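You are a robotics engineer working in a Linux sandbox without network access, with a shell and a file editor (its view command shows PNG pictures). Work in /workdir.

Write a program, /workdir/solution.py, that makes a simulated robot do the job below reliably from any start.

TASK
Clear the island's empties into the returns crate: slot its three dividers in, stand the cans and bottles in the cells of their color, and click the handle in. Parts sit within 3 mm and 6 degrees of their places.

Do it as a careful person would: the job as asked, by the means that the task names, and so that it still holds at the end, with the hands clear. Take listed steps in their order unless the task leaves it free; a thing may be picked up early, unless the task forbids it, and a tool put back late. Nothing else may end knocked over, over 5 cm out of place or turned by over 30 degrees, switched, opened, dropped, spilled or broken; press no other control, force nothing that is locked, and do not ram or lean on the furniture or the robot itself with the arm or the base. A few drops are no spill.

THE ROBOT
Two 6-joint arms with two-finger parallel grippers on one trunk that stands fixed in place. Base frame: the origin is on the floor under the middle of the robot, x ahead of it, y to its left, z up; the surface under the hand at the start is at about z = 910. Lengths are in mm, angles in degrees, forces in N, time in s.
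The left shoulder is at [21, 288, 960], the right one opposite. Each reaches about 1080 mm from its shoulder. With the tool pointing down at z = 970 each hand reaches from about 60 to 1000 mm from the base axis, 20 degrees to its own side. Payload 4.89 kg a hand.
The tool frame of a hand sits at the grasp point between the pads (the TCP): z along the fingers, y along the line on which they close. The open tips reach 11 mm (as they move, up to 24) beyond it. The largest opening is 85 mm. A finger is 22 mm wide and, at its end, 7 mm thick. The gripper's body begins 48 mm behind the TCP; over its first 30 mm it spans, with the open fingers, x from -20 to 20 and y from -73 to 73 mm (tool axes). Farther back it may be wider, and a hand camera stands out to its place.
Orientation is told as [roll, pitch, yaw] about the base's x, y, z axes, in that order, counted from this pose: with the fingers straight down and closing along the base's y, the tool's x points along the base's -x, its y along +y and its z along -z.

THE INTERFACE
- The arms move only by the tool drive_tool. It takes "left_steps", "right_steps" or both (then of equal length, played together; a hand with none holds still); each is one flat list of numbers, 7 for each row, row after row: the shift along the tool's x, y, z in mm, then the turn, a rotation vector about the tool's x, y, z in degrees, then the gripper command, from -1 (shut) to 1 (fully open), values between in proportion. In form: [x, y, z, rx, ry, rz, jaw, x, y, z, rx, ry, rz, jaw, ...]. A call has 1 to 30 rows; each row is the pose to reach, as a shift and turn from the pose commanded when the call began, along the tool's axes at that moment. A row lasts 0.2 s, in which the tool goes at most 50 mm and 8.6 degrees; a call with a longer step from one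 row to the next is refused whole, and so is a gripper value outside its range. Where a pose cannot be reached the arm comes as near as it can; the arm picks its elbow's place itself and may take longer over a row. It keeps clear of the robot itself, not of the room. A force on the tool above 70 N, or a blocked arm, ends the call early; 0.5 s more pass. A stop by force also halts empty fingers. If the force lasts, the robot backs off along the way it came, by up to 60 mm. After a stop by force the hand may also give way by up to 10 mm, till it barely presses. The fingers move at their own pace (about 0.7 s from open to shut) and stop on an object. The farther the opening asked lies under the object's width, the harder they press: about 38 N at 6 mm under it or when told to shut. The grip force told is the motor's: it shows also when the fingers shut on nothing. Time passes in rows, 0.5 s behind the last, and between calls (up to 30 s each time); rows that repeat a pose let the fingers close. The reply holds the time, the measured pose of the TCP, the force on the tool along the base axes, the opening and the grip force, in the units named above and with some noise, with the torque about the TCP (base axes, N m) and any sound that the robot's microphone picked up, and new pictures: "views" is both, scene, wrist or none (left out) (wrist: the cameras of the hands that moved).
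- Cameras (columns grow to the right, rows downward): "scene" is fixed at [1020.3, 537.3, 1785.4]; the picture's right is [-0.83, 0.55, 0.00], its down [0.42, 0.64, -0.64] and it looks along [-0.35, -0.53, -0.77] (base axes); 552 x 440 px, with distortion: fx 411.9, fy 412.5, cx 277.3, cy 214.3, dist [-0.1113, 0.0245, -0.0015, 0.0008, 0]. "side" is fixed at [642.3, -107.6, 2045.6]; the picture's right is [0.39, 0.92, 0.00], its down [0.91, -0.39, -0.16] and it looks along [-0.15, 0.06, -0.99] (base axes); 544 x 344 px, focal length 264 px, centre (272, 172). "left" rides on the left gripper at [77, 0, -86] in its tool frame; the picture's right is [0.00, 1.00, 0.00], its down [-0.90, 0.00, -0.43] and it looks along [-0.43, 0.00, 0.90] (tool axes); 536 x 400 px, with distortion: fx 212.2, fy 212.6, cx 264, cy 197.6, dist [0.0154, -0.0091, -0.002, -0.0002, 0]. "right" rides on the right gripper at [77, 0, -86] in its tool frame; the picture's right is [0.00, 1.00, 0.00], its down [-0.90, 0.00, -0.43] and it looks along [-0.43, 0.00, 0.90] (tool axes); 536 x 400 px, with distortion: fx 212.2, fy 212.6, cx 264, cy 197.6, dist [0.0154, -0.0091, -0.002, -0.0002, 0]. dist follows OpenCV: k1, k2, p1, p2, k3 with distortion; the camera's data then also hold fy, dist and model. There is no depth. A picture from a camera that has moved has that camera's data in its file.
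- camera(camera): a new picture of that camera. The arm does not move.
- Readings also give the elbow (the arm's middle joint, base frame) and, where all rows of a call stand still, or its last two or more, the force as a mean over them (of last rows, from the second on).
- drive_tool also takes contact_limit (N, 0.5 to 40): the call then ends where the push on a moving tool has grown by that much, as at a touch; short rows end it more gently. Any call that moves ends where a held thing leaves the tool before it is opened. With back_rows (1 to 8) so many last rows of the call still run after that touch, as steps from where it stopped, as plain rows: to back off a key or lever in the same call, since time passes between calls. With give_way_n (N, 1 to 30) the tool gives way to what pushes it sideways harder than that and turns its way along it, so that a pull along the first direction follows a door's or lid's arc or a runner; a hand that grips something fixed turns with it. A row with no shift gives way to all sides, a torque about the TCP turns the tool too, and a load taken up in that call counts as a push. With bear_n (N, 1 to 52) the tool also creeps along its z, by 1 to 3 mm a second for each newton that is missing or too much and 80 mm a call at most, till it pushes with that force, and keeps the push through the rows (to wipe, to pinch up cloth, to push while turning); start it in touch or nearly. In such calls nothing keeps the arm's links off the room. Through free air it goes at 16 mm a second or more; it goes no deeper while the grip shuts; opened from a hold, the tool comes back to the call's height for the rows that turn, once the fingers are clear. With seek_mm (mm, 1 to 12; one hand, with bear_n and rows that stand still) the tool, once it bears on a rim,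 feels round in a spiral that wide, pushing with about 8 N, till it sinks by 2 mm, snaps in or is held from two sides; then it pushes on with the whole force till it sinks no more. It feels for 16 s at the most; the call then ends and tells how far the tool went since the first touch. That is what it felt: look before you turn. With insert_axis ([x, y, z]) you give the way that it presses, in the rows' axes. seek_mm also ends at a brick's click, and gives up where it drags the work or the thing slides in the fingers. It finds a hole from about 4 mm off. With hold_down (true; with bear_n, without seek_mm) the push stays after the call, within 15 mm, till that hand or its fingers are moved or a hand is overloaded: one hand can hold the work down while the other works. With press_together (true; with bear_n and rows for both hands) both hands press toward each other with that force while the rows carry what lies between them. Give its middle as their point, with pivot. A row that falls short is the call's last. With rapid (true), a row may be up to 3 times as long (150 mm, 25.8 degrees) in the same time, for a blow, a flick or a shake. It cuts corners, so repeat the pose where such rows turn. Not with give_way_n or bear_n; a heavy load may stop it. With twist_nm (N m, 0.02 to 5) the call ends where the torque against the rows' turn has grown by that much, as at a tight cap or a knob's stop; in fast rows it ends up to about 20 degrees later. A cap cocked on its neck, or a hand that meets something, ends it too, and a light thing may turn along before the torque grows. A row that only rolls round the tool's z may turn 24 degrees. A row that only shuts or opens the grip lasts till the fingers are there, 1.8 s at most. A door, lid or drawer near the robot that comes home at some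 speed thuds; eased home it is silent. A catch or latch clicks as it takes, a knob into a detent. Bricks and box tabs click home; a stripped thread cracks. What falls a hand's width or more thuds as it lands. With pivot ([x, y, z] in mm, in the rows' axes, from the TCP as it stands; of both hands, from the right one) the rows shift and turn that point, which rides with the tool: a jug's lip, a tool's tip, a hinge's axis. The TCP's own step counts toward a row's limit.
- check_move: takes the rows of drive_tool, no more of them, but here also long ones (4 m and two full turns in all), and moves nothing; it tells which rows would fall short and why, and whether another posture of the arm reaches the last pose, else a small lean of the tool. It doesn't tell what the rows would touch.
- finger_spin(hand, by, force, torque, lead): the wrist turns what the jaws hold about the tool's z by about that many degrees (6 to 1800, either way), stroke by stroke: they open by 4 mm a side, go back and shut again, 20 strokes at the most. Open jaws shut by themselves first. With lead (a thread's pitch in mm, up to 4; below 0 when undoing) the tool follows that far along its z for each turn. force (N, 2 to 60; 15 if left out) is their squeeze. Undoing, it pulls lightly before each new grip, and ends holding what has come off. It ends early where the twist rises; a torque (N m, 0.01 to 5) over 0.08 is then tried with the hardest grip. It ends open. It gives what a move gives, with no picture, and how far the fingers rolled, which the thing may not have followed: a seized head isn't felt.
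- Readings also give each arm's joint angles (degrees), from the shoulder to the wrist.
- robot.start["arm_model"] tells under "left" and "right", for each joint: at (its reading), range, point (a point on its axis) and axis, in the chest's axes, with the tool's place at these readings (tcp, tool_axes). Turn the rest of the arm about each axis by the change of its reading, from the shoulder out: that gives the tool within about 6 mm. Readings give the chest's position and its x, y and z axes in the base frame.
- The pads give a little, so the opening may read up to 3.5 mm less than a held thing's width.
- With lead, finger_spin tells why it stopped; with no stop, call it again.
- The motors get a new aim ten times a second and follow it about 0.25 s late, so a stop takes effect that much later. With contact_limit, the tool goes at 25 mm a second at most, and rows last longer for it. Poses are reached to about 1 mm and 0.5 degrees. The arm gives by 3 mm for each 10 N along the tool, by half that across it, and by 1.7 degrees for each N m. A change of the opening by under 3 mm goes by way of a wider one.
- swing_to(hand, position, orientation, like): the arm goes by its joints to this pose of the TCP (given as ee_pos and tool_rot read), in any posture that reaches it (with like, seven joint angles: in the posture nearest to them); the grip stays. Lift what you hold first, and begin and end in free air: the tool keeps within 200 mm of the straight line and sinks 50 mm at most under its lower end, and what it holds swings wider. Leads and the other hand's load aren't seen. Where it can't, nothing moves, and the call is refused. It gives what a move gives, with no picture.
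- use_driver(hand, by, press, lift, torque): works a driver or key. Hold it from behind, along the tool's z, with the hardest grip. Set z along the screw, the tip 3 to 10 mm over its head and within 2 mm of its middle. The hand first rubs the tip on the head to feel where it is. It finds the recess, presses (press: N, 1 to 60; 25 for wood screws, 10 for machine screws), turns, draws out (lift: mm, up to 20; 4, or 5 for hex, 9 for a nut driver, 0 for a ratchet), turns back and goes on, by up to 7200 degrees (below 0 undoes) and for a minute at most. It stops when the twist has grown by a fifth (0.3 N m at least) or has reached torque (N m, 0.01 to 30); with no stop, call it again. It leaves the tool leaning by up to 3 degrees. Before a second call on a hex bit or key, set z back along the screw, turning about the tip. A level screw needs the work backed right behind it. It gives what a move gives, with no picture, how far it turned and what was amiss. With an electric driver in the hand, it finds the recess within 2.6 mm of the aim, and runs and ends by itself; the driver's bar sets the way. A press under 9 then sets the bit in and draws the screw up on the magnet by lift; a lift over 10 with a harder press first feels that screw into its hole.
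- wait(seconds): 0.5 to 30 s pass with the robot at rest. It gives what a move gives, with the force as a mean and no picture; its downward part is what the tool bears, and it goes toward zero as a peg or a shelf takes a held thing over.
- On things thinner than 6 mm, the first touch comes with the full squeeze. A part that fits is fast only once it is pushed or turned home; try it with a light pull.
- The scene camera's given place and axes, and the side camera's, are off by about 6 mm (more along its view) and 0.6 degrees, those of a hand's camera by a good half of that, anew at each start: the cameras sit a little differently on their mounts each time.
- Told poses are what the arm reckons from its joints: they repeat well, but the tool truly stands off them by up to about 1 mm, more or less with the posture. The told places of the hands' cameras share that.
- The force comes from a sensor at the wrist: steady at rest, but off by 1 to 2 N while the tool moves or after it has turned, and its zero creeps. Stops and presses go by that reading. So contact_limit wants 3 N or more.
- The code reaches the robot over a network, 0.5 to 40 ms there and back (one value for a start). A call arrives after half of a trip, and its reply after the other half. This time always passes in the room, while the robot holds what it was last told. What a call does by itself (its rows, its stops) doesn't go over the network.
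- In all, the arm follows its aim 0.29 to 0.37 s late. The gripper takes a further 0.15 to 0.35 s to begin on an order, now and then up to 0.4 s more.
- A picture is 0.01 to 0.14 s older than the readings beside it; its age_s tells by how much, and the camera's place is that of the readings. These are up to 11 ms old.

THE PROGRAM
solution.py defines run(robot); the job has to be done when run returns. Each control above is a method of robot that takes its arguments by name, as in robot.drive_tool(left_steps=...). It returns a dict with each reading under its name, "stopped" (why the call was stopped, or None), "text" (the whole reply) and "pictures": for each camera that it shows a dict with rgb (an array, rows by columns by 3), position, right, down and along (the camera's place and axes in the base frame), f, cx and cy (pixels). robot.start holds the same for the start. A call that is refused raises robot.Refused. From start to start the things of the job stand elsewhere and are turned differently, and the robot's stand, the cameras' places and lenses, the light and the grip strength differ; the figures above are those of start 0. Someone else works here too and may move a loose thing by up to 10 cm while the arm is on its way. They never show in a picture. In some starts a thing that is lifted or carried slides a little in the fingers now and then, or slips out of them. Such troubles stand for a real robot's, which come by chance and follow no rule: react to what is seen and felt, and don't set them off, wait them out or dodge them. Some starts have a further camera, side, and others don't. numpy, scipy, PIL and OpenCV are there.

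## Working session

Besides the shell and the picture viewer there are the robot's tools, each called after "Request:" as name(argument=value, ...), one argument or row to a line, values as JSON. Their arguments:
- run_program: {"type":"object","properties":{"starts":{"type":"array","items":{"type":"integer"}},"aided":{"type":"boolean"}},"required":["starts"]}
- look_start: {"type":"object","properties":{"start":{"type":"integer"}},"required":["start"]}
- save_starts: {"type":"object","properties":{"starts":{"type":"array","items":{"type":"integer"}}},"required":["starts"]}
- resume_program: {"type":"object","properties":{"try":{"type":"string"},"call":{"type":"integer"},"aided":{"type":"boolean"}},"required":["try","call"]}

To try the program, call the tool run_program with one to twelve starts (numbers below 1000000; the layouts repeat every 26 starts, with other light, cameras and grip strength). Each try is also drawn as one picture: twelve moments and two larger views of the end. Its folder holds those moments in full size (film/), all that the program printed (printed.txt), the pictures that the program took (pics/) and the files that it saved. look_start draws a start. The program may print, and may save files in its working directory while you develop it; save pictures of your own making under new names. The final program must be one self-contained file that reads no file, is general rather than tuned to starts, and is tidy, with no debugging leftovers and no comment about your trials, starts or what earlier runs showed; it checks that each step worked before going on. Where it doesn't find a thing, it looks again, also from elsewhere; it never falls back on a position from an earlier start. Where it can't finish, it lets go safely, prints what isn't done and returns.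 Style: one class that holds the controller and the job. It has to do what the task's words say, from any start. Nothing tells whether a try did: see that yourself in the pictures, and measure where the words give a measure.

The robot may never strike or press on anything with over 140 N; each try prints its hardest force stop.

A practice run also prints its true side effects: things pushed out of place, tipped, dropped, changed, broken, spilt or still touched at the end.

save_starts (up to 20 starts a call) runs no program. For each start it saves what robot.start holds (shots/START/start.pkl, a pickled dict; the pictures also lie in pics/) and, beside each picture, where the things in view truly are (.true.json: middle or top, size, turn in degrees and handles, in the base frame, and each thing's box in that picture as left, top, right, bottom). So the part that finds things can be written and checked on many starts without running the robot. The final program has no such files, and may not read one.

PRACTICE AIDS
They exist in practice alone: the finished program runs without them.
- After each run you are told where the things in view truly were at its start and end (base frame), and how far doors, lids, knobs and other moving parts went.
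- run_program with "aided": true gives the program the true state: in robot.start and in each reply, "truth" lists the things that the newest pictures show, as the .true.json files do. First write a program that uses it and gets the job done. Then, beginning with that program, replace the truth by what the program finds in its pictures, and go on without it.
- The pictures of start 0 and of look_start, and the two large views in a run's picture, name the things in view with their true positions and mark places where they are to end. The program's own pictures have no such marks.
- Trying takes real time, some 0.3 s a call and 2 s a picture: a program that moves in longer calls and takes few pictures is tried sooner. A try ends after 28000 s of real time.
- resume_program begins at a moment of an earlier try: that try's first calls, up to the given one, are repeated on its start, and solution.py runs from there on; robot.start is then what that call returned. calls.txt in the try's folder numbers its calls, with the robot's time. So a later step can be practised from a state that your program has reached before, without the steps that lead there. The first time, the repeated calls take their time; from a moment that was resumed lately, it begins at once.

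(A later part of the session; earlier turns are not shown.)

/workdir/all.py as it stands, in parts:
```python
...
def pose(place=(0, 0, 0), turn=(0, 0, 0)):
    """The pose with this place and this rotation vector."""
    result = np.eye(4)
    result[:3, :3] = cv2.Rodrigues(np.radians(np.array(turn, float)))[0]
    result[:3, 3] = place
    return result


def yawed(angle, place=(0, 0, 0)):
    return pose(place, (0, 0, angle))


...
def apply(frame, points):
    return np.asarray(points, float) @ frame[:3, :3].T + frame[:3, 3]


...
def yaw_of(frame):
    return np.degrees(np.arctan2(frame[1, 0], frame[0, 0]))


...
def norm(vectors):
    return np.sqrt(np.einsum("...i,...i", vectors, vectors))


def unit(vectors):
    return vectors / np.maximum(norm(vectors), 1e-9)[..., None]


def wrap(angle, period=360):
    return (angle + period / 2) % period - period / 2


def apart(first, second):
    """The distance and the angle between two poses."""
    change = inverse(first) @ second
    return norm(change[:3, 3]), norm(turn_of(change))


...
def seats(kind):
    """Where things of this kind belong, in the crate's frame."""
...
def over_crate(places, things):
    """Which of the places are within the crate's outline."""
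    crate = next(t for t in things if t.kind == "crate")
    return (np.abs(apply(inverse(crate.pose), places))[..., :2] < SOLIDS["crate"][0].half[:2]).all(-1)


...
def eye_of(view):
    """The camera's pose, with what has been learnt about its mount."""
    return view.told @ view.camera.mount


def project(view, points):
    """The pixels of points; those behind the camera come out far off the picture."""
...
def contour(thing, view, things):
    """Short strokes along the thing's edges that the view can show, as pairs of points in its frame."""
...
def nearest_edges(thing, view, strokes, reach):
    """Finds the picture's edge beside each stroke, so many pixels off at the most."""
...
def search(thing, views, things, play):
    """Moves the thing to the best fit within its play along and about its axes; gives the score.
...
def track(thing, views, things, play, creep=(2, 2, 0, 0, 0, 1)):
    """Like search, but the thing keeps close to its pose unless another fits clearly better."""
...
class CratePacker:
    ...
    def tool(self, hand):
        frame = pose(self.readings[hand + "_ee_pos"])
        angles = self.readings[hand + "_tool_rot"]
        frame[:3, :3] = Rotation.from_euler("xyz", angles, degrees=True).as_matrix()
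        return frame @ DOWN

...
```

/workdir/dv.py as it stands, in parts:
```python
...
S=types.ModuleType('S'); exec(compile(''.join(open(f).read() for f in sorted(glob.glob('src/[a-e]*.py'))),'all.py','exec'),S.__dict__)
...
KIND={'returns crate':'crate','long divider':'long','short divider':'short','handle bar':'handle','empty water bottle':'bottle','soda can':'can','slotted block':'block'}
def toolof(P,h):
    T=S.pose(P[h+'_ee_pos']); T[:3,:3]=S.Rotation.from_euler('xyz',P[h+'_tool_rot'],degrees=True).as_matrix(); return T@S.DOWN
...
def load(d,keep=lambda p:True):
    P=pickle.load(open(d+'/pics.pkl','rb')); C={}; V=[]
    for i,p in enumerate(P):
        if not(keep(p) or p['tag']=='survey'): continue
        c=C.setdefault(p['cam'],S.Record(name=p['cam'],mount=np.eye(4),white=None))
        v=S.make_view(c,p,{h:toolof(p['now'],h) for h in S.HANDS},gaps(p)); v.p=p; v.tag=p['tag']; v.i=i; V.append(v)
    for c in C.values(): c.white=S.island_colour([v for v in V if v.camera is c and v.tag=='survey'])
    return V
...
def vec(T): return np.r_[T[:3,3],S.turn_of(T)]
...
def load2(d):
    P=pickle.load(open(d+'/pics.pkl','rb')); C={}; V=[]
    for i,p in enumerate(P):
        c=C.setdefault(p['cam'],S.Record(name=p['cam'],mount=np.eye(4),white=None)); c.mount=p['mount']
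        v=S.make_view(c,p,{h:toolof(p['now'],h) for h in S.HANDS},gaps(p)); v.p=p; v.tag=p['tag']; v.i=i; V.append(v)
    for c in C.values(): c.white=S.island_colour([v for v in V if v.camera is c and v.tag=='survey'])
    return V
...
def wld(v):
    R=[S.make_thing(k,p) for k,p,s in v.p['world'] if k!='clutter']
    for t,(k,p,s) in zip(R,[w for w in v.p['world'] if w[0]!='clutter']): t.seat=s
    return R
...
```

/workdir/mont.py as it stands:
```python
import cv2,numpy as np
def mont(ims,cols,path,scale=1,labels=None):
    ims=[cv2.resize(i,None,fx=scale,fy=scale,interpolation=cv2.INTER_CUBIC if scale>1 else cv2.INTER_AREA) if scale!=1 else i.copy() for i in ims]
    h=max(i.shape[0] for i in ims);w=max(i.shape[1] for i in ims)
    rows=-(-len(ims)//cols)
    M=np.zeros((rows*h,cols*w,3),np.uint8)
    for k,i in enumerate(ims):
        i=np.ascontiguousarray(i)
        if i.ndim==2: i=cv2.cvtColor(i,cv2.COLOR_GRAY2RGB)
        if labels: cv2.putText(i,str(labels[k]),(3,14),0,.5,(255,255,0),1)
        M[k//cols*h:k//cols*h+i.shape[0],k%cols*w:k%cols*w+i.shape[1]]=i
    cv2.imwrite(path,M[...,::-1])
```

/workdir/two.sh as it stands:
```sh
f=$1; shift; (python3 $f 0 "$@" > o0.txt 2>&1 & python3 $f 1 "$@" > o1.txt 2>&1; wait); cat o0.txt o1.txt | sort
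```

```bash
cd /workdir && grep -al 'can3.9' runs/01[4-8]_*/printed.txt; f=$(grep -al 'can3.9' runs/016_*/printed.txt); grep -a -v '^$' $f | cut -c1-170 | sed -n 28,100p
```

```text
runs/016_start115/printed.txt
t337    grip 64.4 5.7 True
t343    crate True 0.69 #30 moved 1.1 crate off [-1.3 -0.3  0. ] 0.4 tilt 0/0 green off [-0.6 -0.2 -1. ] 0.0 tilt 0/0
t354    crate True 0.67 #31 moved 0.3 crate off [-1.6 -0.3  0. ] 0.3 tilt 0/0 
t354    DONE 0 mis 1.2 green off [-1.   0.8  0. ] 0.0 tilt 0/0
t360    inspect True 0.77 #32 moved 0.5 green off [-0.6 -1.3  0. ] 0.0 tilt 0/0
t360 TAKE green left tilt 0 x 0 cant 0 cost 2 seat 1 cpu 78
t365    near True 0.63 #33 moved 0.4 green off [-0.2 -1.2  0. ] 0.0 tilt 0/0
t374    grip 64.8 8.0 True
t380    crate True 0.67 #34 moved 0.6 crate off [-1.2  0.1  0. ] 0.3 tilt 0/0 green off [ 0.5  0.1 -0.5] 0.0 tilt 0/0
t391    crate True 0.67 #35 moved 0.4 crate off [-1.5  0.4  0. ] 0.3 tilt 0/0 
t391    DONE 1 mis 1.2 green off [-0.4  1.1  0. ] 0.0 tilt 0/0
t403    inspect True 0.74 #36 moved 0.9 red off [ 0.1 -0.3  0. ] 0.0 tilt 0/0
t403 TAKE red left tilt 15 x 0 cant 0 cost 16 seat 0 cpu 91
t420    near True 0.73 #37 moved 0.2 red off [ 0.2 -0.3  0. ] 0.0 tilt 0/0
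t429    grip 65.2 8.1 True
t430 DROP red [ 659.9  442.9 1004.7]
Looking again: the red can has slipped out.
t434 AGAIN ()
t460    crate True 0.64 #41 moved 0.6 crate off [-1.3 -0.2  0. ] 0.3 tilt 0/0 
t460 stock isl(225,-550) cra(716,27) blo(723,-296) lon(716,27) sho(726,-10) sho(706,65) red(919,-156) gre(754,37) gre(678,17) bot(537,-248) bot(568,-333) han(773,-275) re
t480    inspect True 0.82 #46 moved 1.1 red off [1.3 0.8 0. ] 0.0 tilt 0/0
t480 TAKE red left tilt 15 x 0 cant 0 cost 16 seat 0 cpu 112
t490    near True 0.72 #47 moved 0.8 red off [0.6 0.6 0. ] 0.0 tilt 0/0
t500    grip 65.2 7.7 True
t514    crate True 0.38 #48 moved 0.5 crate off [-1.  -0.5  0. ] 0.2 tilt 0/0 red off [ 1.   0.4 -0.4] 0.0 tilt 1/0
t524    crate True 0.28 #49 moved 0.3 crate off [-1.3 -0.6  0. ] 0.3 tilt 0/0 
t524    DONE 0 mis 0.6 red off [-1.4 -0.6  0. ] 0.0 tilt 0/0
t537    inspect True 0.81 #50 moved 0.5 red off [0.9 0.  0. ] 0.0 tilt 0/0
t537 TAKE red right tilt 30 x 0 cant 0 cost 30 seat 1 cpu 119
t542    near False 0.09 #51 moved 0.0 red off [-68.1   6.    0. ] 0.0 tilt 0/0 !!!!
Looking again: the red can isn't where it was.
t542 AGAIN ()
t571    crate True 0.67 #53 moved 0.6 crate off [-1.  -0.1  0. ] 0.3 tilt 0/0 
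t571 stock isl(225,-550) cra(716,26) blo(722,-296) lon(716,26) sho(726,-11) sho(706,65) gre(754,36) gre(678,16) bot(537,-247) bot(567,-333) han(773,-275) red(774,-39) red
t588    inspect True 0.80 #60 moved 0.8 red off [ 0.1 -0.5  0. ] 0.0 tilt 0/0
t588 TAKE red right tilt 30 x 0 cant 0 cost 29 seat 1 cpu 133
t594    near True 0.76 #61 moved 0.2 red off [-0.1 -0.5  0. ] 0.0 tilt 0/0
t604    grip 64.4 5.1 True
t615    crate True 0.34 #62 moved 0.8 crate off [-0.1  0.1  0. ] 0.6 tilt 0/0 red off [-0.6  0.3 -0.3] 0.0 tilt 1/0
t626    crate True 0.44 #63 moved 0.2 crate off [-0.3  0.1  0. ] 0.4 tilt 0/0 
t626    DONE 1 mis 1.4 red off [-0.4 -0.5  0. ] 0.0 tilt 0/0
t650    inspect True 0.54 #64 moved 1.7 bottle off [ 1.5 -0.7  0. ] 0.0 tilt 0/0
t650 TAKE bottle left tilt -15 x 2 cant 0 cost 2 seat 0 cpu 162
t670    near True 0.61 #65 moved 1.1 bottle off [ 0.6 -0.1  0. ] 0.0 tilt 0/0
t677    grip 30.1 28.6 True
t690    crate True 0.61 #66 moved 1.1 crate off [-1.  -0.7  0. ] 0.0 tilt 0/0 bottle off [-1.2  0.   0.4] 0.0 tilt 0/0
t701    crate True 0.61 #67 moved 0.4 crate off [-1.  -0.3  0. ] 0.2 tilt 0/0 
t701    DONE 0 mis 1.9 bottle off [-0.6 -0.3  0. ] 0.0 tilt 0/0
t713    inspect True 0.61 #68 moved 0.8 bottle off [ 0.2 -0.6  0. ] 0.0 tilt 0/0
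t713 TAKE bottle right tilt -15 x 2 cant 0 cost 2 seat 1 cpu 169
t718    near True 0.80 #69 moved 0.6 bottle off [ 0.7 -0.8  0. ] 0.0 tilt 0/0
t725    grip 30.1 27.5 True
t734    crate True 0.62 #70 moved 0.7 crate off [-1.5  0.3  0. ] 0.4 tilt 0/0 bottle off [-0.3 -0.4 -1. ] 0.0 tilt 0/0
t745    crate True 0.55 #71 moved 0.6 crate off [-2.  0.  0.] 0.3 tilt 0/0 
t745    DONE 1 mis 2.2 bottle off [-1.4  0.7  0. ] 0.0 tilt 0/0
t753    inspect True 0.70 #72 moved 1.7 handle off [-1.5  0.5  0. ] 0.5 tilt 0/0
t753 TAKE handle right tilt -30 x 10 cant 0 cost 15 seat 0 cpu 173
t760    near True 0.67 #73 moved 0.2 handle off [-1.7  0.4  0. ] 0.5 tilt 0/0
t766    grip 12.1 27.9 True
t772 DROP handle [ 679.2   -2.9 1180.7]
Looking again: the right hand didn't arrive: dropped.
t776 AGAIN ()
t806    crate True 0.61 #77 moved 1.0 crate off [-1.1 -0.3  0. ] 0.3 tilt 0/0 
t806 stock isl(225,-550) cra(716,26) blo(722,-296) lon(716,26) sho(726,-11) sho(706,65) gre(754,37) gre(678,16) bot(734,113) bot(658,93) red(774,-39) red(698,-59) clu(100
t860 HUNT handle 3 ('handle off [ 0.1 -0.6 -0.3] -0.3 tilt 0/2', array([ 682.1, -149.4,  919.2]), ['0.61 #83', '0.70 #84', '0.71 #82'])
t860 stock isl(225,-550) cra(716,26) blo(722,-296) lon(716,26) sho(726,-11) sho(706,65) gre(754,37) gre(678,16) bot(734,113) bot(658,93) red(774,-39) red(698,-59) han(682
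t860 TAKE handle right tilt -30 x 50 cant 0 cost 24 seat 0 cpu 246
t888    near True 0.72 #85 moved 0.8 handle off [-0.3 -1.1  0.2] -0.3 tilt 0/2
t894    grip 12.1 27.6 True
t909    crate True 0.60 #86 moved 1.5 crate off [-2.6 -0.3  0. ] 0.1 tilt 0/0 handle off [-0.2  0.   0.5] 0.3 tilt 6/6
t919    r click EVENT None snap   err [ 0.1 -1.   6.8] at [ 728.5  -19.  1136.1] F [-1.7, -2.3, 11.7] gap 12.1 27.7
t923    click True [0.1, -1.3, -3.1]
t933    crate True 0.54 #87 moved 1.5 crate off [-0.6  0.8  0. ] 0.0 tilt 0/0 
```

```bash
cd /workdir && cat > n14.py <<'E'
from dv import *
np.set_printoptions(precision=1,sign='+',floatmode='fixed')
OUT=[]
for d in sorted(glob.glob('runs/01[4-9]_*')+glob.glob('runs/02*_*')):
    if not os.path.exists(d+'/pics.pkl') or '014_start101' in d: continue
    P=pickle.load(open(d+'/pics.pkl','rb'))
    for i,p in enumerate(P[:-2]):
        if p['tag']=='hover' and P[i+1]['tag']=='done' and p['cur'] is not None and p['world'][p['cur']][0] in S.ROUND and p['truth']:
            k,fr,_=p['world'][p['cur']]; q=P[i+1]; tool=toolof(p['now'],p['cam'])
            def tr(p,at): 
                t=min([t for t in p['truth'] if KIND.get(t['name']) in('can','bottle')],key=lambda t:S.norm(t['centre']-at)); return np.array(t['centre']),t['tilt']
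            cr=[w for w in q['world'] if w[0]=='crate'][0][1]; c=[t for t in q['truth'] if t['name']=='returns crate'][0]
            goal=q['world'][q['cur']][1][:3,3]; ce=cr[:3,3]-(*c['centre'][:2],910)
            inh=tr(p,fr[:3,3]); fin=tr(q,goal)[0]-goal
            y=tool[:3,1]; x=np.cross(y,-S.UP); R=np.array([x,y,S.UP])
            j=i-1
            while P[j]['tag']!='near': j-=1
            pk=P[j]['world'][P[j]['cur']][1][:3,3]; t0=toolof(P[j]['now'],p['cam']); y0=t0[:3,1]
            OUT.append((k,d[5:],p['cam'][0],round(np.degrees(np.arcsin(tool[2,0]))),round(np.degrees(np.arccos(y@y0))),R@(inh[0]-fr[:3,3]),inh[1],(R@fin)[:2],(R@ce)[:2],(R@(fin+ce))[:2]))
for o in OUT:
    if o[0]=='bottle': print(*o[1:])
for ks in (['bottle'],S.CANS):
    for n in (5,7,8,9):
        A=np.array([o[n] for o in OUT if o[0] in ks and '020_start125' not in o[1]]); print(ks,n,len(A),np.median(A,0),A.std(0))
E
python3 n14.py
```

```text
/workdir/n14.py:19: RuntimeWarning: invalid value encountered in arccos
  OUT.append((k,d[5:],p['cam'][0],round(np.degrees(np.arcsin(tool[2,0]))),round(np.degrees(np.arccos(y@y0))),R@(inh[0]-fr[:3,3]),inh[1],(R@fin)[:2],(R@ce)[:2],(R@(fin+ce))[:2]))
Traceback (most recent call last):
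  File "/workdir/n14.py", line 19, in <module>
    OUT.append((k,d[5:],p['cam'][0],round(np.degrees(np.arcsin(tool[2,0]))),round(np.degrees(np.arccos(y@y0))),R@(inh[0]-fr[:3,3]),inh[1],(R@fin)[:2],(R@ce)[:2],(R@(fin+ce))[:2]))
                                                                            ~~~~~^^^^^^^^^^^^^^^^^^^^^^^^^^^^^
ValueError: cannot convert float NaN to integer
```

```bash
cd /workdir && sed -i 's/np.arccos(y@y0)/np.arccos(np.clip(y@y0,-1,1))/' n14.py && python3 n14.py
```

```text
014_start100 r 45 141 [-1.3 +0.8 -1.5] 1 [-2.5 +1.4] [-0.7 -1.3] [-3.2 +0.1]
014_start100 r 45 1 [+0.3 +0.9 -1.4] 0 [+0.6 +0.5] [-0.9 -1.5] [-0.2 -1.0]
014_start100 l 30 111 [+0.3 -0.2 -1.7] 0 [+0.5 +0.2] [-0.4 -0.1] [+0.1 +0.2]
014_start102 l 0 119 [-0.3 +0.2 +0.4] 0 [-1.3 +0.2] [-0.5 +0.0] [-1.7 +0.2]
014_start102 l 15 61 [-0.9 -0.6 -0.4] 1 [-0.5 -1.2] [+0.3 +0.5] [-0.1 -0.7]
014_start103 l 0 48 [+0.7 +0.2 +0.5] 0 [-0.1 -1.0] [-0.4 +0.5] [-0.5 -0.6]
014_start103 l 15 148 [+2.9 -0.2 +0.2] 2 [+5.1 +1.0] [+0.0 +0.3] [+5.1 +1.3]
014_start103 l 0 1 [-0.8 +0.1 -0.5] 0 [-1.5 +0.4] [+0.2 +0.2] [-1.3 +0.6]
014_start104 l 15 133 [+0.9 +0.2 -0.3] 0 [+1.2 -0.5] [+0.5 -0.3] [+1.7 -0.8]
014_start104 l 15 133 [-0.1 -0.3 +0.0] 0 [-0.9 +0.8] [+0.0 +0.6] [-0.9 +1.4]
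014_start105 l 0 125 [+0.1 +0.5 +0.4] 1 [+0.3 -0.1] [-0.2 -0.5] [+0.1 -0.6]
014_start105 l 0 131 [-0.6 +1.3 +0.8] 1 [+0.1 +2.2] [+0.6 -0.0] [+0.7 +2.2]
014_start106 l 0 125 [-1.3 -0.3 +0.2] 0 [-2.6 -1.4] [+0.7 +1.2] [-1.9 -0.2]
014_start106 l 0 50 [-1.3 +0.8 +1.0] 0 [-2.2 -1.6] [+0.7 -0.4] [-1.4 -1.9]
014_start108 l 0 120 [+0.2 +0.0 -0.0] 0 [+1.0 +0.1] [-0.6 -0.1] [+0.4 -0.0]
014_start108 l 0 136 [-0.2 +0.7 +0.1] 0 [-0.3 +0.9] [+0.5 -1.1] [+0.2 -0.2]
014_start109 l 0 125 [-0.2 -0.7 +0.1] 0 [+0.3 -1.4] [+1.3 +0.3] [+1.6 -1.1]
014_start109 l 0 129 [-0.2 +0.4 -0.2] 0 [-0.7 +0.0] [+0.4 +0.6] [-0.3 +0.6]
014_start19 l 15 141 [+3.5 -0.1 +1.0] 2 [+7.8 -1.1] [+0.4 +1.4] [+8.2 +0.3]
014_start19 l 15 0 [+0.1 -0.4 +0.1] 0 [-0.3 -0.0] [+0.5 +1.6] [+0.2 +1.5]
014_start19 l 15 159 [+1.5 +0.1 +0.6] 1 [+1.6 +1.7] [-1.5 +0.4] [+0.0 +2.1]
014_start48 r 45 126 [+0.7 +0.0 -0.6] 0 [+0.1 +1.4] [-1.1 +0.9] [-1.0 +2.2]
014_start48 l 30 69 [+1.8 +0.4 -1.8] 0 [+2.1 +0.1] [-0.3 +1.6] [+1.9 +1.7]
016_start101 l 0 124 [-0.3 +0.4 +0.5] 0 [-1.3 +0.9] [+0.2 -0.3] [-1.0 +0.6]
016_start101 l 30 139 [-1.4 +0.7 -2.3] 1 [-1.9 +2.3] [+0.8 -0.3] [-1.1 +2.0]
016_start105 l 0 121 [-0.3 +0.5 -0.4] 0 [-0.2 +0.8] [+0.4 -0.7] [+0.2 +0.1]
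016_start105 l 0 133 [-0.1 +0.1 +0.3] 0 [-0.5 +1.8] [+1.1 -0.0] [+0.5 +1.8]
016_start107 l 15 120 [+0.9 +0.5 -0.2] 0 [+1.9 +0.3] [+0.5 +0.1] [+2.3 +0.3]
016_start107 l 0 135 [+0.7 -0.7 +0.1] 0 [+0.6 -0.0] [+0.1 +0.5] [+0.7 +0.5]
016_start108 l 0 62 [+0.2 +0.0 +0.1] 0 [-0.1 -2.4] [+0.2 +0.5] [+0.1 -1.9]
016_start108 l 0 43 [+0.7 -0.1 +0.3] 0 [+0.4 -0.5] [-0.4 +0.3] [-0.1 -0.2]
016_start110 l 15 93 [-0.2 -0.4 -0.1] 0 [+1.2 -0.5] [-0.2 +1.1] [+0.9 +0.6]
016_start110 l 0 48 [+0.6 -0.2 -0.0] 0 [+1.7 -1.2] [+1.2 +0.4] [+2.9 -0.9]
016_start110 l 0 0 [-0.3 +0.5 +0.7] 0 [-1.8 +1.3] [-0.9 +0.3] [-2.7 +1.6]
016_start111 l 15 103 [+0.3 +0.5 -4.3] 1 [+2.0 +0.6] [+0.3 +1.2] [+2.3 +1.8]
016_start111 l 0 151 [+0.3 -0.7 -0.1] 1 [+0.0 -1.9] [-0.8 +0.3] [-0.7 -1.6]
016_start113 l 30 70 [-0.1 -0.1 -0.9] 0 [+0.4 +0.1] [-0.1 +0.5] [+0.2 +0.6]
016_start113 l 15 155 [+0.4 +0.2 +0.3] 0 [+2.0 +1.3] [-0.7 +0.2] [+1.2 +1.4]
016_start115 l 15 30 [+1.2 +0.0 +0.4] 0 [+2.4 +0.8] [-1.2 +0.1] [+1.2 +0.9]
016_start115 r 15 120 [+0.3 -0.4 -1.0] 0 [+0.5 -1.2] [+1.2 -0.8] [+1.8 -2.0]
019_start175 l 30 139 [+1.3 +0.2 -2.3] 0 [+2.9 -0.6] [-1.4 +0.5] [+1.5 -0.2]
019_start175 l 15 132 [-0.2 +0.2 +0.4] 0 [+0.8 +1.4] [-1.1 +0.1] [-0.3 +1.5]
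019_start201 l 30 148 [+1.9 -0.8 -1.4] 0 [+1.8 -0.3] [-1.0 +0.4] [+0.8 +0.1]
019_start201 l 15 118 [+0.0 +0.6 -0.1] 1 [+1.4 +1.6] [+0.4 +0.4] [+1.7 +2.0]
019_start21 l 0 61 [+0.9 -0.1 -0.2] 0 [+0.8 -0.4] [+0.0 +0.7] [+0.8 +0.3]
019_start21 l 15 136 [+0.9 -0.5 +0.0] 0 [+0.6 -0.3] [+0.8 +0.0] [+1.4 -0.3]
019_start6 l 15 123 [+1.6 -0.6 +0.4] 1 [+3.0 +0.8] [-0.8 -0.4] [+2.1 +0.4]
019_start6 l 0 132 [+0.5 +0.2 +0.1] 0 [-1.2 +0.8] [+0.4 -0.5] [-0.8 +0.3]
020_start120 l 15 112 [+3.8 -0.3 -1.7] 3 [+6.5 -1.5] [+0.2 -0.1] [+6.6 -1.6]
020_start120 l 15 0 [-0.1 -0.6 -0.7] 0 [+0.7 -0.6] [+0.2 -0.2] [+0.9 -0.8]
020_start121 l -1 112 [+1.8 -0.3 +0.6] 0 [+2.7 +0.7] [-0.5 +1.0] [+2.2 +1.7]
020_start121 l 0 142 [-0.5 +0.2 +1.1] 0 [-0.6 +0.2] [-0.1 -0.3] [-0.6 -0.1]
020_start122 l 15 106 [-0.3 +0.7 +0.1] 0 [+0.4 +1.1] [-0.6 +0.8] [-0.1 +1.9]
020_start124 l 15 124 [+0.0 -0.2 -0.3] 0 [+0.2 +0.5] [-0.2 -0.6] [+0.1 -0.1]
020_start127 l 0 57 [-0.6 -0.7 +0.2] 0 [-0.4 +0.2] [+0.4 -0.3] [-0.0 -0.1]
020_start129 l 15 42 [-0.0 -0.5 +0.7] 0 [+0.0 +1.2] [+0.8 +0.3] [+0.8 +1.6]
['bottle'] 5 56 [+0.1 +0.0 +0.1] [+1.1 +0.5 +1.0]
['bottle'] 7 56 [+0.4 +0.2] [+1.9 +1.1]
['bottle'] 8 56 [+0.1 +0.2] [+0.7 +0.6]
['bottle'] 9 56 [+0.2 +0.3] [+1.9 +1.1]
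('red', 'green') 5 110 [-0.2 +0.0 -0.4] [+0.7 +0.4 +1.1]
('red', 'green') 7 110 [-0.1 +0.1] [+0.9 +0.7]
('red', 'green') 8 110 [-0.1 +0.0] [+0.6 +0.6]
('red', 'green') 9 110 [-0.1 +0.1] [+0.9 +0.7]
```

```bash
cd /workdir && for d in runs/01[0-9]_* runs/02*; do [ -f $d/printed.txt ] && awk -v d=$d '/TAKE/{k=$3; dr=0} /DROP/{dr=1} /slipped out|held thing/{if(!dr){print d,k,substr($0,1,170); dr=1}}' $d/printed.txt; done | cut -c6-230; cat runs/01[0-9]_*/printed.txt runs/02*/printed.txt | grep -a TAKE | awk '{print $3}' | sort | uniq -c
```

```text
011_start22 handle t954    r hover EVENT stopped in row 17 (right hand): the held thing left the tool; the commanded pose is now th None   err [  35.  -332.  -116.9] at [ 807.2 -281.9 1055.
012_start48 handle Looking again: the handle has slipped out.
013_start11 handle t601    r near EVENT stopped in row 1 (right hand): the held thing left the tool; the commanded pose is now the None   err [-0.6 -1.2  4.5] at [ 852.7 -369.2  949.1] F [0
013_start11 handle t1338    r near EVENT stopped in row 1 (right hand): the held thing left the tool; the commanded pose is now the None   err [ 0.2 -1.1  4.7] at [ 852.1 -257.6  947.2] F [
014_start100 red t738    l hover EVENT stopped in row 11 (left hand): the held thing left the tool; the commanded pose is now the None   err [-105.1 -224.3    9.9] at [ 598.5 -145.4 1106.
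014_start100 handle t865    r hover EVENT stopped in row 8 (right hand): the held thing left the tool; the commanded pose is now the None   err [ -38.2 -340.9 -114.4] at [ 731.7 -294.8 1070.
014_start103 green t382    l hover EVENT stopped in row 9 (left hand): the held thing left the tool; the commanded pose is now the  None   err [ -8.3 277.9   3.3] at [ 716.5  308.3 1100.3] 
014_start19 handle t1201    l hover EVENT stopped in row 11 (left hand): the held thing left the tool; the commanded pose is now the thud   err [ -82.1 -142.7  -25. ] at [ 737.8   95.2 1159
017_start200  Looking again: the right hand didn't arrive: stopped in row 11 (right hand): the held thing left the tool; the commanded pose is now the measured one.
019_start175 handle t1242    l gauge EVENT stopped in row 22 (left hand): the held thing left the tool; the commanded pose is now the thud, thud   err [0.6 0.7 1. ] at [ 460.5    8.7 1312.5]
019_start175 handle t1367    l hover EVENT stopped in row 8 (left hand): the held thing left the tool; the commanded pose is now the  None   err [-207.1  -89.5 -103.9] at [ 646.1  110.9 1082
019_start201 handle t1091    r shut EVENT stopped in row 11 (right hand): the held thing left the tool; the commanded pose is now th thud, thud, thud   err [-96.  -64.1 173.3] at [ 531.1   2
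019_start21 handle t895    l hover EVENT stopped in row 24 (left hand): the held thing left the tool; the commanded pose is now the thud, thud   err [-2.4 -0.9  1.1] at [ 470.4   20.9 1301.
019_start6 red t442    l hover EVENT stopped in row 11 (left hand): the held thing left the tool; the commanded pose is now the thud   err [-39.8 293.2 122.7] at [ 743.9  331.1 1219.7] 
      1 %.0f'%p.cost,'seat',hasattr(p,'goal')
    140 bottle
      4 crate
    113 green
    113 handle
     67 long
    143 red
    138 short
```

```bash
cd /workdir && cat > n15.py <<'E'
# accuracy of relative measure (round vs crate) in recorded views
from dv import *
import copy
OUT=[]
for d in sorted(glob.glob('runs/01[4-9]_*')+glob.glob('runs/02*_*'))[int(sys.argv[1])::2]:
    if not os.path.exists(d+'/pics.pkl') or '014_start101' in d or '018_' in d: continue
    V=load2(d); n=0
    for v in V[:-1]:
        if v.tag!='done' or not v.p['truth'] or v.p['cur'] is None: continue
        W=wld(v); k0,f0,_=v.p['world'][v.p['cur']]
        if k0 in S.DIVIDERS: continue
        cr=[t for t in W if t.kind=='crate'][0]; cs=S.track(cr,[v],W,(10,10,0,0,0,3))
        c=[t for t in v.p['truth'] if t['name']=='returns crate'][0]
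        for th in W:
            if th.kind in S.ROUND and (k0=='handle' or np.allclose(th.pose,f0)):
                th.pose=min((cr.pose@s for s in S.seats(th.kind)),key=lambda f:S.apart(f,th.pose)[0])
                sc=S.track(th,[v],W,(8,8,0,0,0,0),2)
                t=min([t for t in v.p['truth'] if KIND.get(t['name']) in('can','bottle')],key=lambda t:S.norm(t['centre']-th.pose[:3,3]))
                e=(th.pose[:2,3]-cr.pose[:2,3])-(np.array(t['centre'][:2])-c['centre'][:2]); ea=th.pose[:2,3]-t['centre'][:2]
                u=S.unit((th.pose[:3,3]-S.eye_of(v)[:3,3])[:2]); R=np.array([u,[-u[1],u[0]]])
                OUT.append((d[5:],v.i,k0,th.kind,cs,sc,*(R@e),*(R@ea)))
pickle.dump(OUT,open('v/o%s.pkl'%sys.argv[1],'wb'))
E
time sh two.sh n15.py; cat > n16.py <<'E'
import pickle,numpy as np
np.set_printoptions(precision=2,suppress=True)
O=pickle.load(open('v/o0.pkl','rb'))+pickle.load(open('v/o1.pkl','rb'))
for h in (0,1):
  for b in (0,1):
    for lo,hi in((0,.45),(.45,.55),(.55,1)):
        A=np.array([o[4:] for o in O if (o[2]=='handle')==h and (o[3]=='bottle')==b and lo<=o[4]<hi and o[5]>.25])
        if len(A): print('handle' if h else 'first','bottle' if b else 'can',lo,len(A),'mean',A.mean(0),'sd',A.std(0)[2:],'max %.1f'%np.hypot(A[:,2],A[:,3]).max())
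print([(o[0],o[1],o[3],np.round(o[4:8],2)) for o in O if np.hypot(o[6],o[7])>2.2])
E
python3 n16.py
```

```text
first can 0 39 mean [ 0.39  0.69 -0.87  0.12 -0.02 -0.1 ] sd [0.78 0.58 1.79 0.54] max 3.0
first can 0.45 20 mean [ 0.5   0.7  -0.51 -0.06 -0.08 -0.13] sd [0.63 0.46 0.74 0.56] max 2.0
first can 0.55 68 mean [ 0.64  0.7  -0.52  0.03 -0.47  0.14] sd [0.99 0.63 1.14 0.6 ] max 6.8
first bottle 0 3 mean [0.41 0.66 0.38 0.33 0.65 0.38] sd [0.31 0.35 0.42 0.52] max 1.0
first bottle 0.45 29 mean [ 0.52  0.7  -0.18  0.08 -0.22  0.07] sd [0.9  0.53 0.76 0.49] max 3.0
first bottle 0.55 36 mean [ 0.61  0.67 -0.03  0.13 -0.22  0.05] sd [0.48 0.48 0.74 0.59] max 1.5
handle can 0.45 4 mean [ 0.5   0.46  0.09  1.37 -0.33  0.17] sd [0.76 0.78 0.54 0.85] max 3.0
handle bottle 0.45 2 mean [0.5  0.66 2.03 1.32 0.86 0.72] sd [0.03 0.11 0.04 0.24] max 2.5
[('014_start19', 62, 'red', array([0.28, 0.73, 0.85, 2.23])), ('014_start19', 71, 'bottle', array([0.53, 0.76, 2.28, 0.11])), ('014_start19', 99, 'green', array([0.5 , 0.52, 1.34, 2.64])), ('014_start19', 99, 'bottle', array([0.5 , 0.68, 2.  , 1.21])), ('014_start19', 99, 'bottle', array([0.5 , 0.65, 2.06, 1.43])), ('019_start201', 59, 'red', array([ 0.45,  0.65, -2.56,  0.86])), ('019_start6', 91, 'red', array([ 0.6 ,  0.36, -6.71,  1.38])), ('019_start6', 92, 'red', array([ 0.64,  0.48, -3.82,  0.21])), ('014_start103', 55, 'red', array([ 0.35,  0.6 , -3.02, -0.37])), ('019_start175', 68, 'bottle', array([ 0.54,  0.79, -2.92,  0.77]))]
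real	0m55.738s
user	1m33.864s
sys	0m2.946s
```

```bash
cd /workdir && sed -i 's/for v in V\[:-1\]:/for v in V:/' n15.py && sh two.sh n15.py; python3 n16.py | grep -v first; cat ed.py
```

```text
handle can 0 4 mean [ 0.39  0.56  0.01 -0.92  0.87 -0.26] sd [0.51 0.32 0.53 0.19] max 1.3
handle can 0.45 12 mean [0.52 0.49 0.49 0.61 0.32 0.56] sd [1.1  0.85 0.81 0.84] max 3.0
handle can 0.55 60 mean [ 0.61  0.54  0.17 -0.01 -0.04  0.24] sd [0.78 0.49 1.23 0.8 ] max 3.2
handle bottle 0 2 mean [ 0.39  0.7  -1.07  0.14  0.04 -0.01] sd [0.27 0.39 0.25 0.52] max 1.4
handle bottle 0.45 6 mean [0.52 0.62 0.45 0.46 0.15 0.18] sd [1.12 0.93 0.87 0.9 ] max 2.5
handle bottle 0.55 30 mean [0.61 0.66 0.25 0.08 0.16 0.47] sd [0.49 0.66 0.88 0.83] max 1.8
[('014_start100', 85, 'green', array([ 0.61,  0.46,  3.16, -0.31])), ('014_start19', 62, 'red', array([0.28, 0.73, 0.85, 2.23])), ('014_start19', 71, 'bottle', array([0.53, 0.76, 2.28, 0.11])), ('014_start19', 99, 'green', array([0.5 , 0.52, 1.34, 2.64])), ('014_start19', 99, 'bottle', array([0.5 , 0.68, 2.  , 1.21])), ('014_start19', 99, 'bottle', array([0.5 , 0.65, 2.06, 1.43])), ('019_start201', 59, 'red', array([ 0.45,  0.65, -2.56,  0.86])), ('019_start6', 91, 'red', array([ 0.6 ,  0.36, -6.71,  1.38])), ('019_start6', 92, 'red', array([ 0.64,  0.48, -3.82,  0.21])), ('014_start103', 55, 'red', array([ 0.35,  0.6 , -3.02, -0.37])), ('014_start48', 68, 'green', array([ 0.52,  0.49,  2.82, -0.01])), ('019_start175', 68, 'bottle', array([ 0.54,  0.79, -2.92,  0.77]))]
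class E:
    def __init__(s,n):
        import glob; s.p=glob.glob('src/%s*.py'%n)[0]; s.s=open(s.p).read()
    def __enter__(s): return s
    def __exit__(s,t,*a):
        if not t: open(s.p,'w').write(s.s)
    def rep(s,a,b):
        assert s.s.count(a)==1,(s.s.count(a),a); s.s=s.s.replace(a,b)
    def span(s,a,b,new):
        i=s.s.index(a); j=s.s.index(b,i+1) if b else len(s.s); s.s=s.s[:i]+new+s.s[j:]
```

```bash
cd /workdir && cat runs/01[4-9]_*/printed.txt runs/02*/printed.txt | grep -a ' cal ' | grep -av File | python3 -c "
import sys,re,numpy as np
A=np.array([[float(x) for g in re.findall(r'\[([-\d. ]+)\]',l)[:3] for x in g.split()] for l in sys.stdin if 'off' in l]); np.set_printoptions(precision=2,suppress=True); print(len(A),A.mean(0),A.std(0))"; cat src/c_view.py
cat > n12.py <<'E'
from dv import *
V=load2('runs/020_start125')
for idx in ([55],[56],[57],[58],[56,57,58]):
    U=[V[i] for i in idx]; W=wld(V[58 if idx!=[55] else 55]); cr=[t for t in W if t.kind=='crate'][0]; c=[t for t in U[0].p['truth'] if t['name']=='returns crate'][0]
    sc=S.track(cr,U,W,(10,10,0,0,0,3)); print(idx,'crate',round(sc,2),cr.pose[:2,3]-c['centre'][:2],end=' | ')
    for th in W:
        if th.kind in S.CANS and S.over_crate(th.pose[:3,3],W):
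            sc=S.search(th,U,W,(8,8,0,0,0,0)); t=min([t for t in U[0].p['truth']],key=lambda t:S.norm(t['centre']-th.pose[:3,3])); print(th.kind,round(sc,2),th.pose[:2,3]-t['centre'][:2],end=' ')
    print()
E
python3 n12.py
```

```text
74 [ 0.05  0.01  0.04  0.   -0.04  0.01 -0.08 -0.17  0.  ] [2.1  2.16 4.19 0.22 0.19 0.21 0.78 0.96 0.  ]


# --------------------------------------------------------------------------------- pictures

STUFFS = ("red", "green", "blue", "wood", "brown", "clear", "top")
GLOSS = {"red": 0.9, "green": 0.9}


def eye_of(view):
    """The camera's pose, with what has been learnt about its mount."""
    return view.told @ view.camera.mount


def project(view, points):
    """The pixels of points; those behind the camera come out far off the picture."""
    eye = eye_of(view)
    local = (points - eye[:3, 3]) @ eye[:3, :3]
    depth = np.maximum(local[..., 2], 1e-3)
    x, y = np.clip(local[..., 0] / depth, -9, 9), np.clip(local[..., 1] / depth, -9, 9)
    k1, k2, p1, p2, k3 = view.distortion
    square = np.minimum(x * x + y * y, 3.0)
    scale = 1 + square * (k1 + square * (k2 + square * k3)) + 2 * (p1 * y + p2 * x)
    return np.stack([x * scale + p2 * square, y * scale + p1 * square], -1) * view.focal + view.centre


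def sample(image, pixels, interpolation=cv2.INTER_LINEAR):
    """The image's values at these pixels, zero outside it."""
    flat = pixels.reshape(-1, 2).astype(np.float32)
    padded = np.resize(flat, (len(flat) // 512 + 1, 512, 2))
    values = cv2.remap(image, padded, None, interpolation).reshape(-1, *image.shape[2:])
    return values[:len(flat)].reshape(pixels.shape[:-1] + image.shape[2:])


def blot(view, shapes):
    """A mask that is 0 over each of these convex clouds of points and 1 elsewhere."""
    mask, eye = np.ones(view.rgb.shape[:2], np.float32), eye_of(view)
    for points in shapes:
        points = points[unit(points - eye[:3, 3]) @ eye[:3, 2] > 0.3]
        if len(points):
            cv2.fillConvexPoly(mask, cv2.convexHull(project(view, points).round().astype(np.int32)), 0)
    return mask


def robot_mask(view, tools, gaps):
    """1 where the picture shows the room, 0 where it may show the robot."""
    ball = unit(np.array(list(product((-1, 0, 1), repeat=3))))
    mask = blot(view, [sphere[:3] + sphere[3] * ball for hand in HANDS if hand != view.camera.name
                       for sphere in robot_spheres(hand, tools[hand], gaps[hand])])
    if view.camera.name in HANDS:
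        own = [*hand_spheres(gaps[view.camera.name])[0],
               *np.linspace((15, -75, -64, 10), (15, 75, -64, 10), 31)]
        fingers = blot(view, [apply(view.tool, s[:3] + (s[3] + 3.5) * ball) for s in own])
        mask *= np.minimum.accumulate(fingers)
    return mask


def edges_of(view, kind):
    """The picture as it best shows the edges of such a thing (a shiny can shows by hue), and its grain.

    The grain is the direction of the edge at each pixel, as a vector at twice its angle; short if faint.
    """
    gloss = GLOSS.get(kind, 0.0)
    if gloss not in view.edges:
        image = view.rgb - gloss * view.rgb.mean(2, keepdims=True)
        x, y = (cv2.Sobel(image, -1, k, 1 - k) / 8 for k in (1, 0))
        xx, yy, xy = (x * x).sum(2), (y * y).sum(2), (x * y).sum(2)
        grain = np.dstack([xx - yy, 2 * xy]) / (xx + yy + 2 + 3 * np.median(xx + yy))[..., None]
        view.edges[gloss] = Record(image=image, grain=grain)
    return view.edges[gloss]


def make_view(camera, picture, tools, gaps):
    told = pose(picture["position"])
    axes = np.transpose([picture["right"], picture["down"], picture["along"]])
    told[:3, :3] = Rotation.from_matrix(axes).as_matrix()
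    view = Record(camera=camera, told=told, tool=tools.get(camera.name), edges={},
                  rgb=cv2.GaussianBlur(np.asarray(picture["rgb"], np.float32), (0, 0), 0.8),
                  centre=(picture["cx"] - 0.5, picture["cy"] - 0.5),
                  focal=(picture["f"], picture.get("fy", picture["f"])),
                  distortion=picture.get("dist", np.zeros(5)))
    view.free = robot_mask(view, tools, gaps)
    return view


def island_colour(views):
    """The colour in which one camera shows the island's top: the commonest light one there."""
    points = np.array(list(product(range(340, 1080, 10), range(-330, 500, 10), [TABLE])))
    colours = np.concatenate([sample(v.rgb, project(v, points))[sample(v.free, project(v, points)) == 1]
                              for v in views])
    low, high = np.percentile(colours.sum(1), (50, 85))
    return np.median(colours[(colours.sum(1) >= low) & (colours.sum(1) <= high)], 0)


def ramp(values, none, full):
    return np.clip((values - none) / (full - none), 0, 1)


def tones_of(view):
    """The picture's colours against that of the island's top, as logarithms."""
    return np.log((view.rgb + 6) / (view.camera.white + 6))


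def stuffs(view):
    """How much each pixel looks like each of STUFFS."""
    red, green, blue = tones_of(view).transpose(2, 0, 1)
    light, warm, cool = (red + green + blue) / 3, red - green, blue - green
    grey = ramp(np.hypot(warm, cool), 0.2, 0.1) * ramp(light, -1.1, -0.8)
    tint = cv2.GaussianBlur(cool - warm / 2, (0, 0), 1)
    local_tint = cv2.medianBlur(np.uint8(255 * ramp(tint, -0.25, 0.25)), 71) / 510 - 0.25
    top = np.maximum(grey * ramp(np.abs(tint), 0.1, 0.06), ramp(view.rgb.min(2), 215, 240))
    return np.float32(np.dstack([
        ramp(warm, 0.3, 0.5) * ramp(cool, -0.4, -0.2),
        ramp(warm, 0.02, -0.08) * ramp(cool, -0.15, -0.3),
        ramp(warm, -0.1, -0.25) * ramp(cool, 0.15, 0.3),
        ramp(np.abs(warm - 0.2), 0.2, 0.1) * ramp(np.abs(cool + 0.4), 0.3, 0.2),
        ramp(light, -0.35, -0.6) * ramp(np.abs(warm - 0.2), 0.24, 0.14) * ramp(cool, -0.3, -0.18),
        grey * ramp(tint - local_tint, 0.015, 0.05) * ramp(light, 0.25, 0.0),
        cv2.morphologyEx(top, cv2.MORPH_OPEN, np.ones((5, 5)))]))
[55] crate 0.36 [-2.78 -2.9 ] | green 0.7 [-4.46 -1.29] green 0.56 [-2.11 -0.78] red 0.54 [-3.36 -5.99] 
[56] crate 0.42 [-2.37 -3.17] | green 0.64 [-4.94 -2.26] green 0.67 [-3.01 -1.93] red 0.71 [-2.85 -3.79] 
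[57] crate 0.69 [-1.45  0.72] | green 0.67 [-1.29  0.6 ] green 0.74 [-1.27 -0.37] red 0.8 [-1.7   0.62] 
[58] crate 0.54 [-1.45 -0.69] | green 0.69 [-1.35  0.32] green 0.71 [-0.99  0.07] red 0.74 [-1.8   0.69] 
[56, 57, 58] crate 0.56 [-1.41  0.63] | green 0.62 [-1.41 -1.31] green 0.71 [-3.  -1.4] red 0.75 [-1.71  0.58] 
```

```bash
cd /workdir && cat > n17.py <<'E'
# reference mounts from all views with the true crate
from dv import *
OUT={}
for d in sorted(glob.glob('runs/01[46]_*')+glob.glob('runs/02*_*'))[int(sys.argv[1])::2]:
    if not os.path.exists(d+'/pics.pkl'): continue
    V=load2(d)
    for h in S.HANDS:
        U=[v for v in V if v.camera.name==h and v.tag in('cal','hover','done','inspect') and v.p['truth']]; cam=U[0].camera; m0=cam.mount; L=[]
        for v in U:
            W=wld(v); cr=[t for t in W if t.kind=='crate'][0]; c=[t for t in v.p['truth'] if t['name']=='returns crate']
            if not c or S.norm(cr.pose[:3,3]-v.told[:3,3])>480: continue
            c=c[0]; nx=wld(V[min(v.i+1+4*(v.tag=='cal'),len(V)-1)]); yaw=S.yaw_of([t for t in nx if t.kind=='crate'][0].pose)
            if abs(S.wrap(yaw-c['yaw']))>.7: yaw=c['yaw']
            cr.pose=S.yawed(yaw,(*c['centre'][:2],910)); L.append((v,cr,S.contour(cr,v,[t for t in W if t.kind!='island'])))
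        x=np.zeros(6); sc=np.array(S.MOUNT_PLAY)
        def miss(x):
            cam.mount=m0@S.pose(x[:3]*sc[:3],x[3:]*sc[3:]); return np.concatenate([((S.project(m.view,S.apply(c.pose,m.points))-m.pixels)*m.normals).sum(1) for m,(v,c,k) in zip(M,L)])
        for reach in (4,3,2,1.5,1.5):
            M=[S.nearest_edges(c,v,k,reach) for v,c,k in L]; w=np.concatenate([m.weights for m in M]); J=100*(np.array([miss(x+n) for n in .01*np.eye(6)])-miss(x))
            for _ in range(5):
                e=miss(x); p=J*w**2/(1+(3*e/reach)**2); x-=np.linalg.solve(p@J.T+np.eye(6),p@e+x)
            miss(x)
        print(d[5:],h[0],len(L),vec(m0),x*sc,flush=True); OUT[d,h]=(cam.mount,len(L))
pickle.dump(OUT,open('v/mounts%s.pkl'%sys.argv[1],'wb'))
E
time sh two.sh n17.py
```

```text
                                                                                                            ~^^^
    U=[v for v in V if v.camera.name==h and v.tag in('cal','hover','done','inspect') and v.p['truth']]; cam=U[0].camera; m0=cam.mount; L=[]
  File "/workdir/n17.py", line 8, in <module>
014_start100 l 16 [ 0.06  1.41 -2.42  0.2  -0.33 -0.06] [ 0.15 -0.54  0.53 -0.03 -0.02 -0.02]
014_start100 r 25 [-2.45  2.99  1.62 -0.    0.23  0.04] [ 0.5  -0.41  0.9  -0.02  0.07  0.  ]
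014_start101 l 29 [-0.95  0.37  1.58 -0.26  0.26  0.15] [ 2.9   2.45  2.05 -0.   -0.03  0.07]
014_start101 r 14 [ 2.29 -3.3   6.72  0.06  0.17  0.04] [ 0.32 -0.22  0.24  0.02 -0.05 -0.02]
014_start102 l 22 [-3.85  2.22 -0.53  0.61  0.13  0.06] [ 0.43 -0.37  0.11 -0.01 -0.09  0.06]
014_start102 r 14 [-3.79  2.65 -8.92 -0.11 -0.26  0.07] [-0.72 -1.2  -1.71 -0.12  0.18 -0.24]
014_start103 l 21 [ 0.66 -0.01  1.53  0.14 -0.2   0.16] [-0.46  0.07  0.08  0.03  0.06 -0.01]
014_start103 r 22 [ 1.65  0.03  7.25  0.27  0.22 -0.03] [-0.57 -0.73 -0.81 -0.02  0.01  0.06]
014_start104 l 19 [-0.08  0.14 -2.39 -0.28  0.4   0.15] [-0.56 -0.26  0.18 -0.05  0.05  0.03]
014_start104 r 20 [-1.15 -2.75 -3.54 -0.14 -0.05 -0.39] [-0.11  0.5   0.77  0.14 -0.07  0.01]
014_start105 l 23 [-0.03  0.37 -0.55 -0.38 -0.1  -0.27] [ 0.19  0.34  0.14  0.09 -0.02  0.04]
014_start105 r 18 [ 3.64 -0.14  4.44 -0.02 -0.25  0.18] [-1.89  0.4   0.36  0.09  0.29  0.05]
014_start106 l 27 [-0.63  1.76 -3.24 -0.48  0.26  0.02] [ 0.19 -0.69 -0.16 -0.06 -0.06  0.03]
014_start106 r 10 [-2.49  2.26  3.95 -0.1   0.1   0.13] [-0.04 -0.59  0.4  -0.05  0.01 -0.02]
014_start108 l 22 [ 1.82 -1.6   0.58  0.2  -0.16 -0.12] [ 0.35 -0.22  0.4   0.03 -0.04  0.05]
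014_start108 r 18 [ 1.61 -4.67  0.03 -0.08 -0.3   0.23] [ 0.4   0.48  0.76  0.09 -0.08 -0.1 ]
014_start19 l 34 [-2.36  1.22 -6.05 -0.16 -0.17  0.03] [ 0.89 -1.04  1.82 -0.02 -0.15 -0.03]
014_start19 r 8 [-0.02  2.18  6.68 -0.35  0.17 -0.19] [ 0.77  0.93  0.66  0.19 -0.1  -0.03]
016_start101 l 18 [ 2.16  3.1   3.58 -0.2   0.21  0.11] [ 0.39  0.12  0.19  0.04 -0.04  0.05]
016_start101 r 14 [ 2.11 -3.21  6.77  0.08  0.19  0.03] [ 0.35 -0.73  0.52 -0.07 -0.05  0.02]
016_start107 l 25 [-0.79 -1.21  4.45  0.07  0.01 -0.2 ] [-0.17  0.13  0.28  0.05  0.03  0.02]
016_start107 r 13 [ 1.6   0.74 -0.01 -0.06 -0.27  0.34] [-0.68 -1.41  0.62 -0.11  0.07  0.01]
016_start110 l 30 [ 2.39 -0.17 -0.55  0.24 -0.   -0.2 ] [ 0.67  0.14  0.58  0.05 -0.02 -0.01]
016_start110 r 60 [ 0.57  1.49 -6.15  0.34 -0.03  0.22] [ 0.3   0.55  0.61  0.12  0.02 -0.06]
016_start113 l 23 [-4.61 -0.32  3.13  0.08  0.13 -0.01] [-1.16  0.25  0.46  0.06  0.17  0.02]
016_start113 r 11 [-4.15 -5.1  -2.52  0.03  0.26  0.19] [ 0.59 -0.66  0.61 -0.03 -0.16  0.05]
020_start120 l 22 [-3.23 -0.08 -1.02 -0.15 -0.16  0.05] [-0.06 -0.72 -0.2  -0.08 -0.01  0.06]
020_start120 r 15 [-3.16  2.9  10.52 -0.12  0.12 -0.3 ] [-1.6   0.61  0.32  0.18  0.27 -0.03]
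020_start122 l 15 [ 7.89 -0.25 -4.04 -0.13 -0.48  0.07] [-0.01 -0.03  0.64  0.05  0.01  0.04]
020_start122 r 15 [-1.14  0.01  0.55 -0.21 -0.08 -0.07] [ 0.36 -0.72  0.58 -0.04 -0.13  0.07]
020_start125 l 34 [ 1.54  1.83 -5.32  0.47 -0.04 -0.31] [ 0.13 -2.68  0.19 -0.24 -0.12  0.47]
020_start125 r 10 [-1.08  0.19 -6.46  0.3   0.18 -0.46] [-1.03 -1.35  0.43 -0.14  0.12  0.1 ]
020_start128 l 8 [ 0.07  1.57  1.65  0.01 -0.16  0.01] [-0.53  0.78 -0.57  0.09  0.05  0.04]
020_start128 r 11 [-0.58  1.38 -1.64  0.   -0.17  0.17] [ 0.5  -0.14  0.34  0.04 -0.07 -0.05]
IndexError: list index out of range
Traceback (most recent call last):
real	0m35.005s
user	0m40.787s
sys	0m2.759s
```

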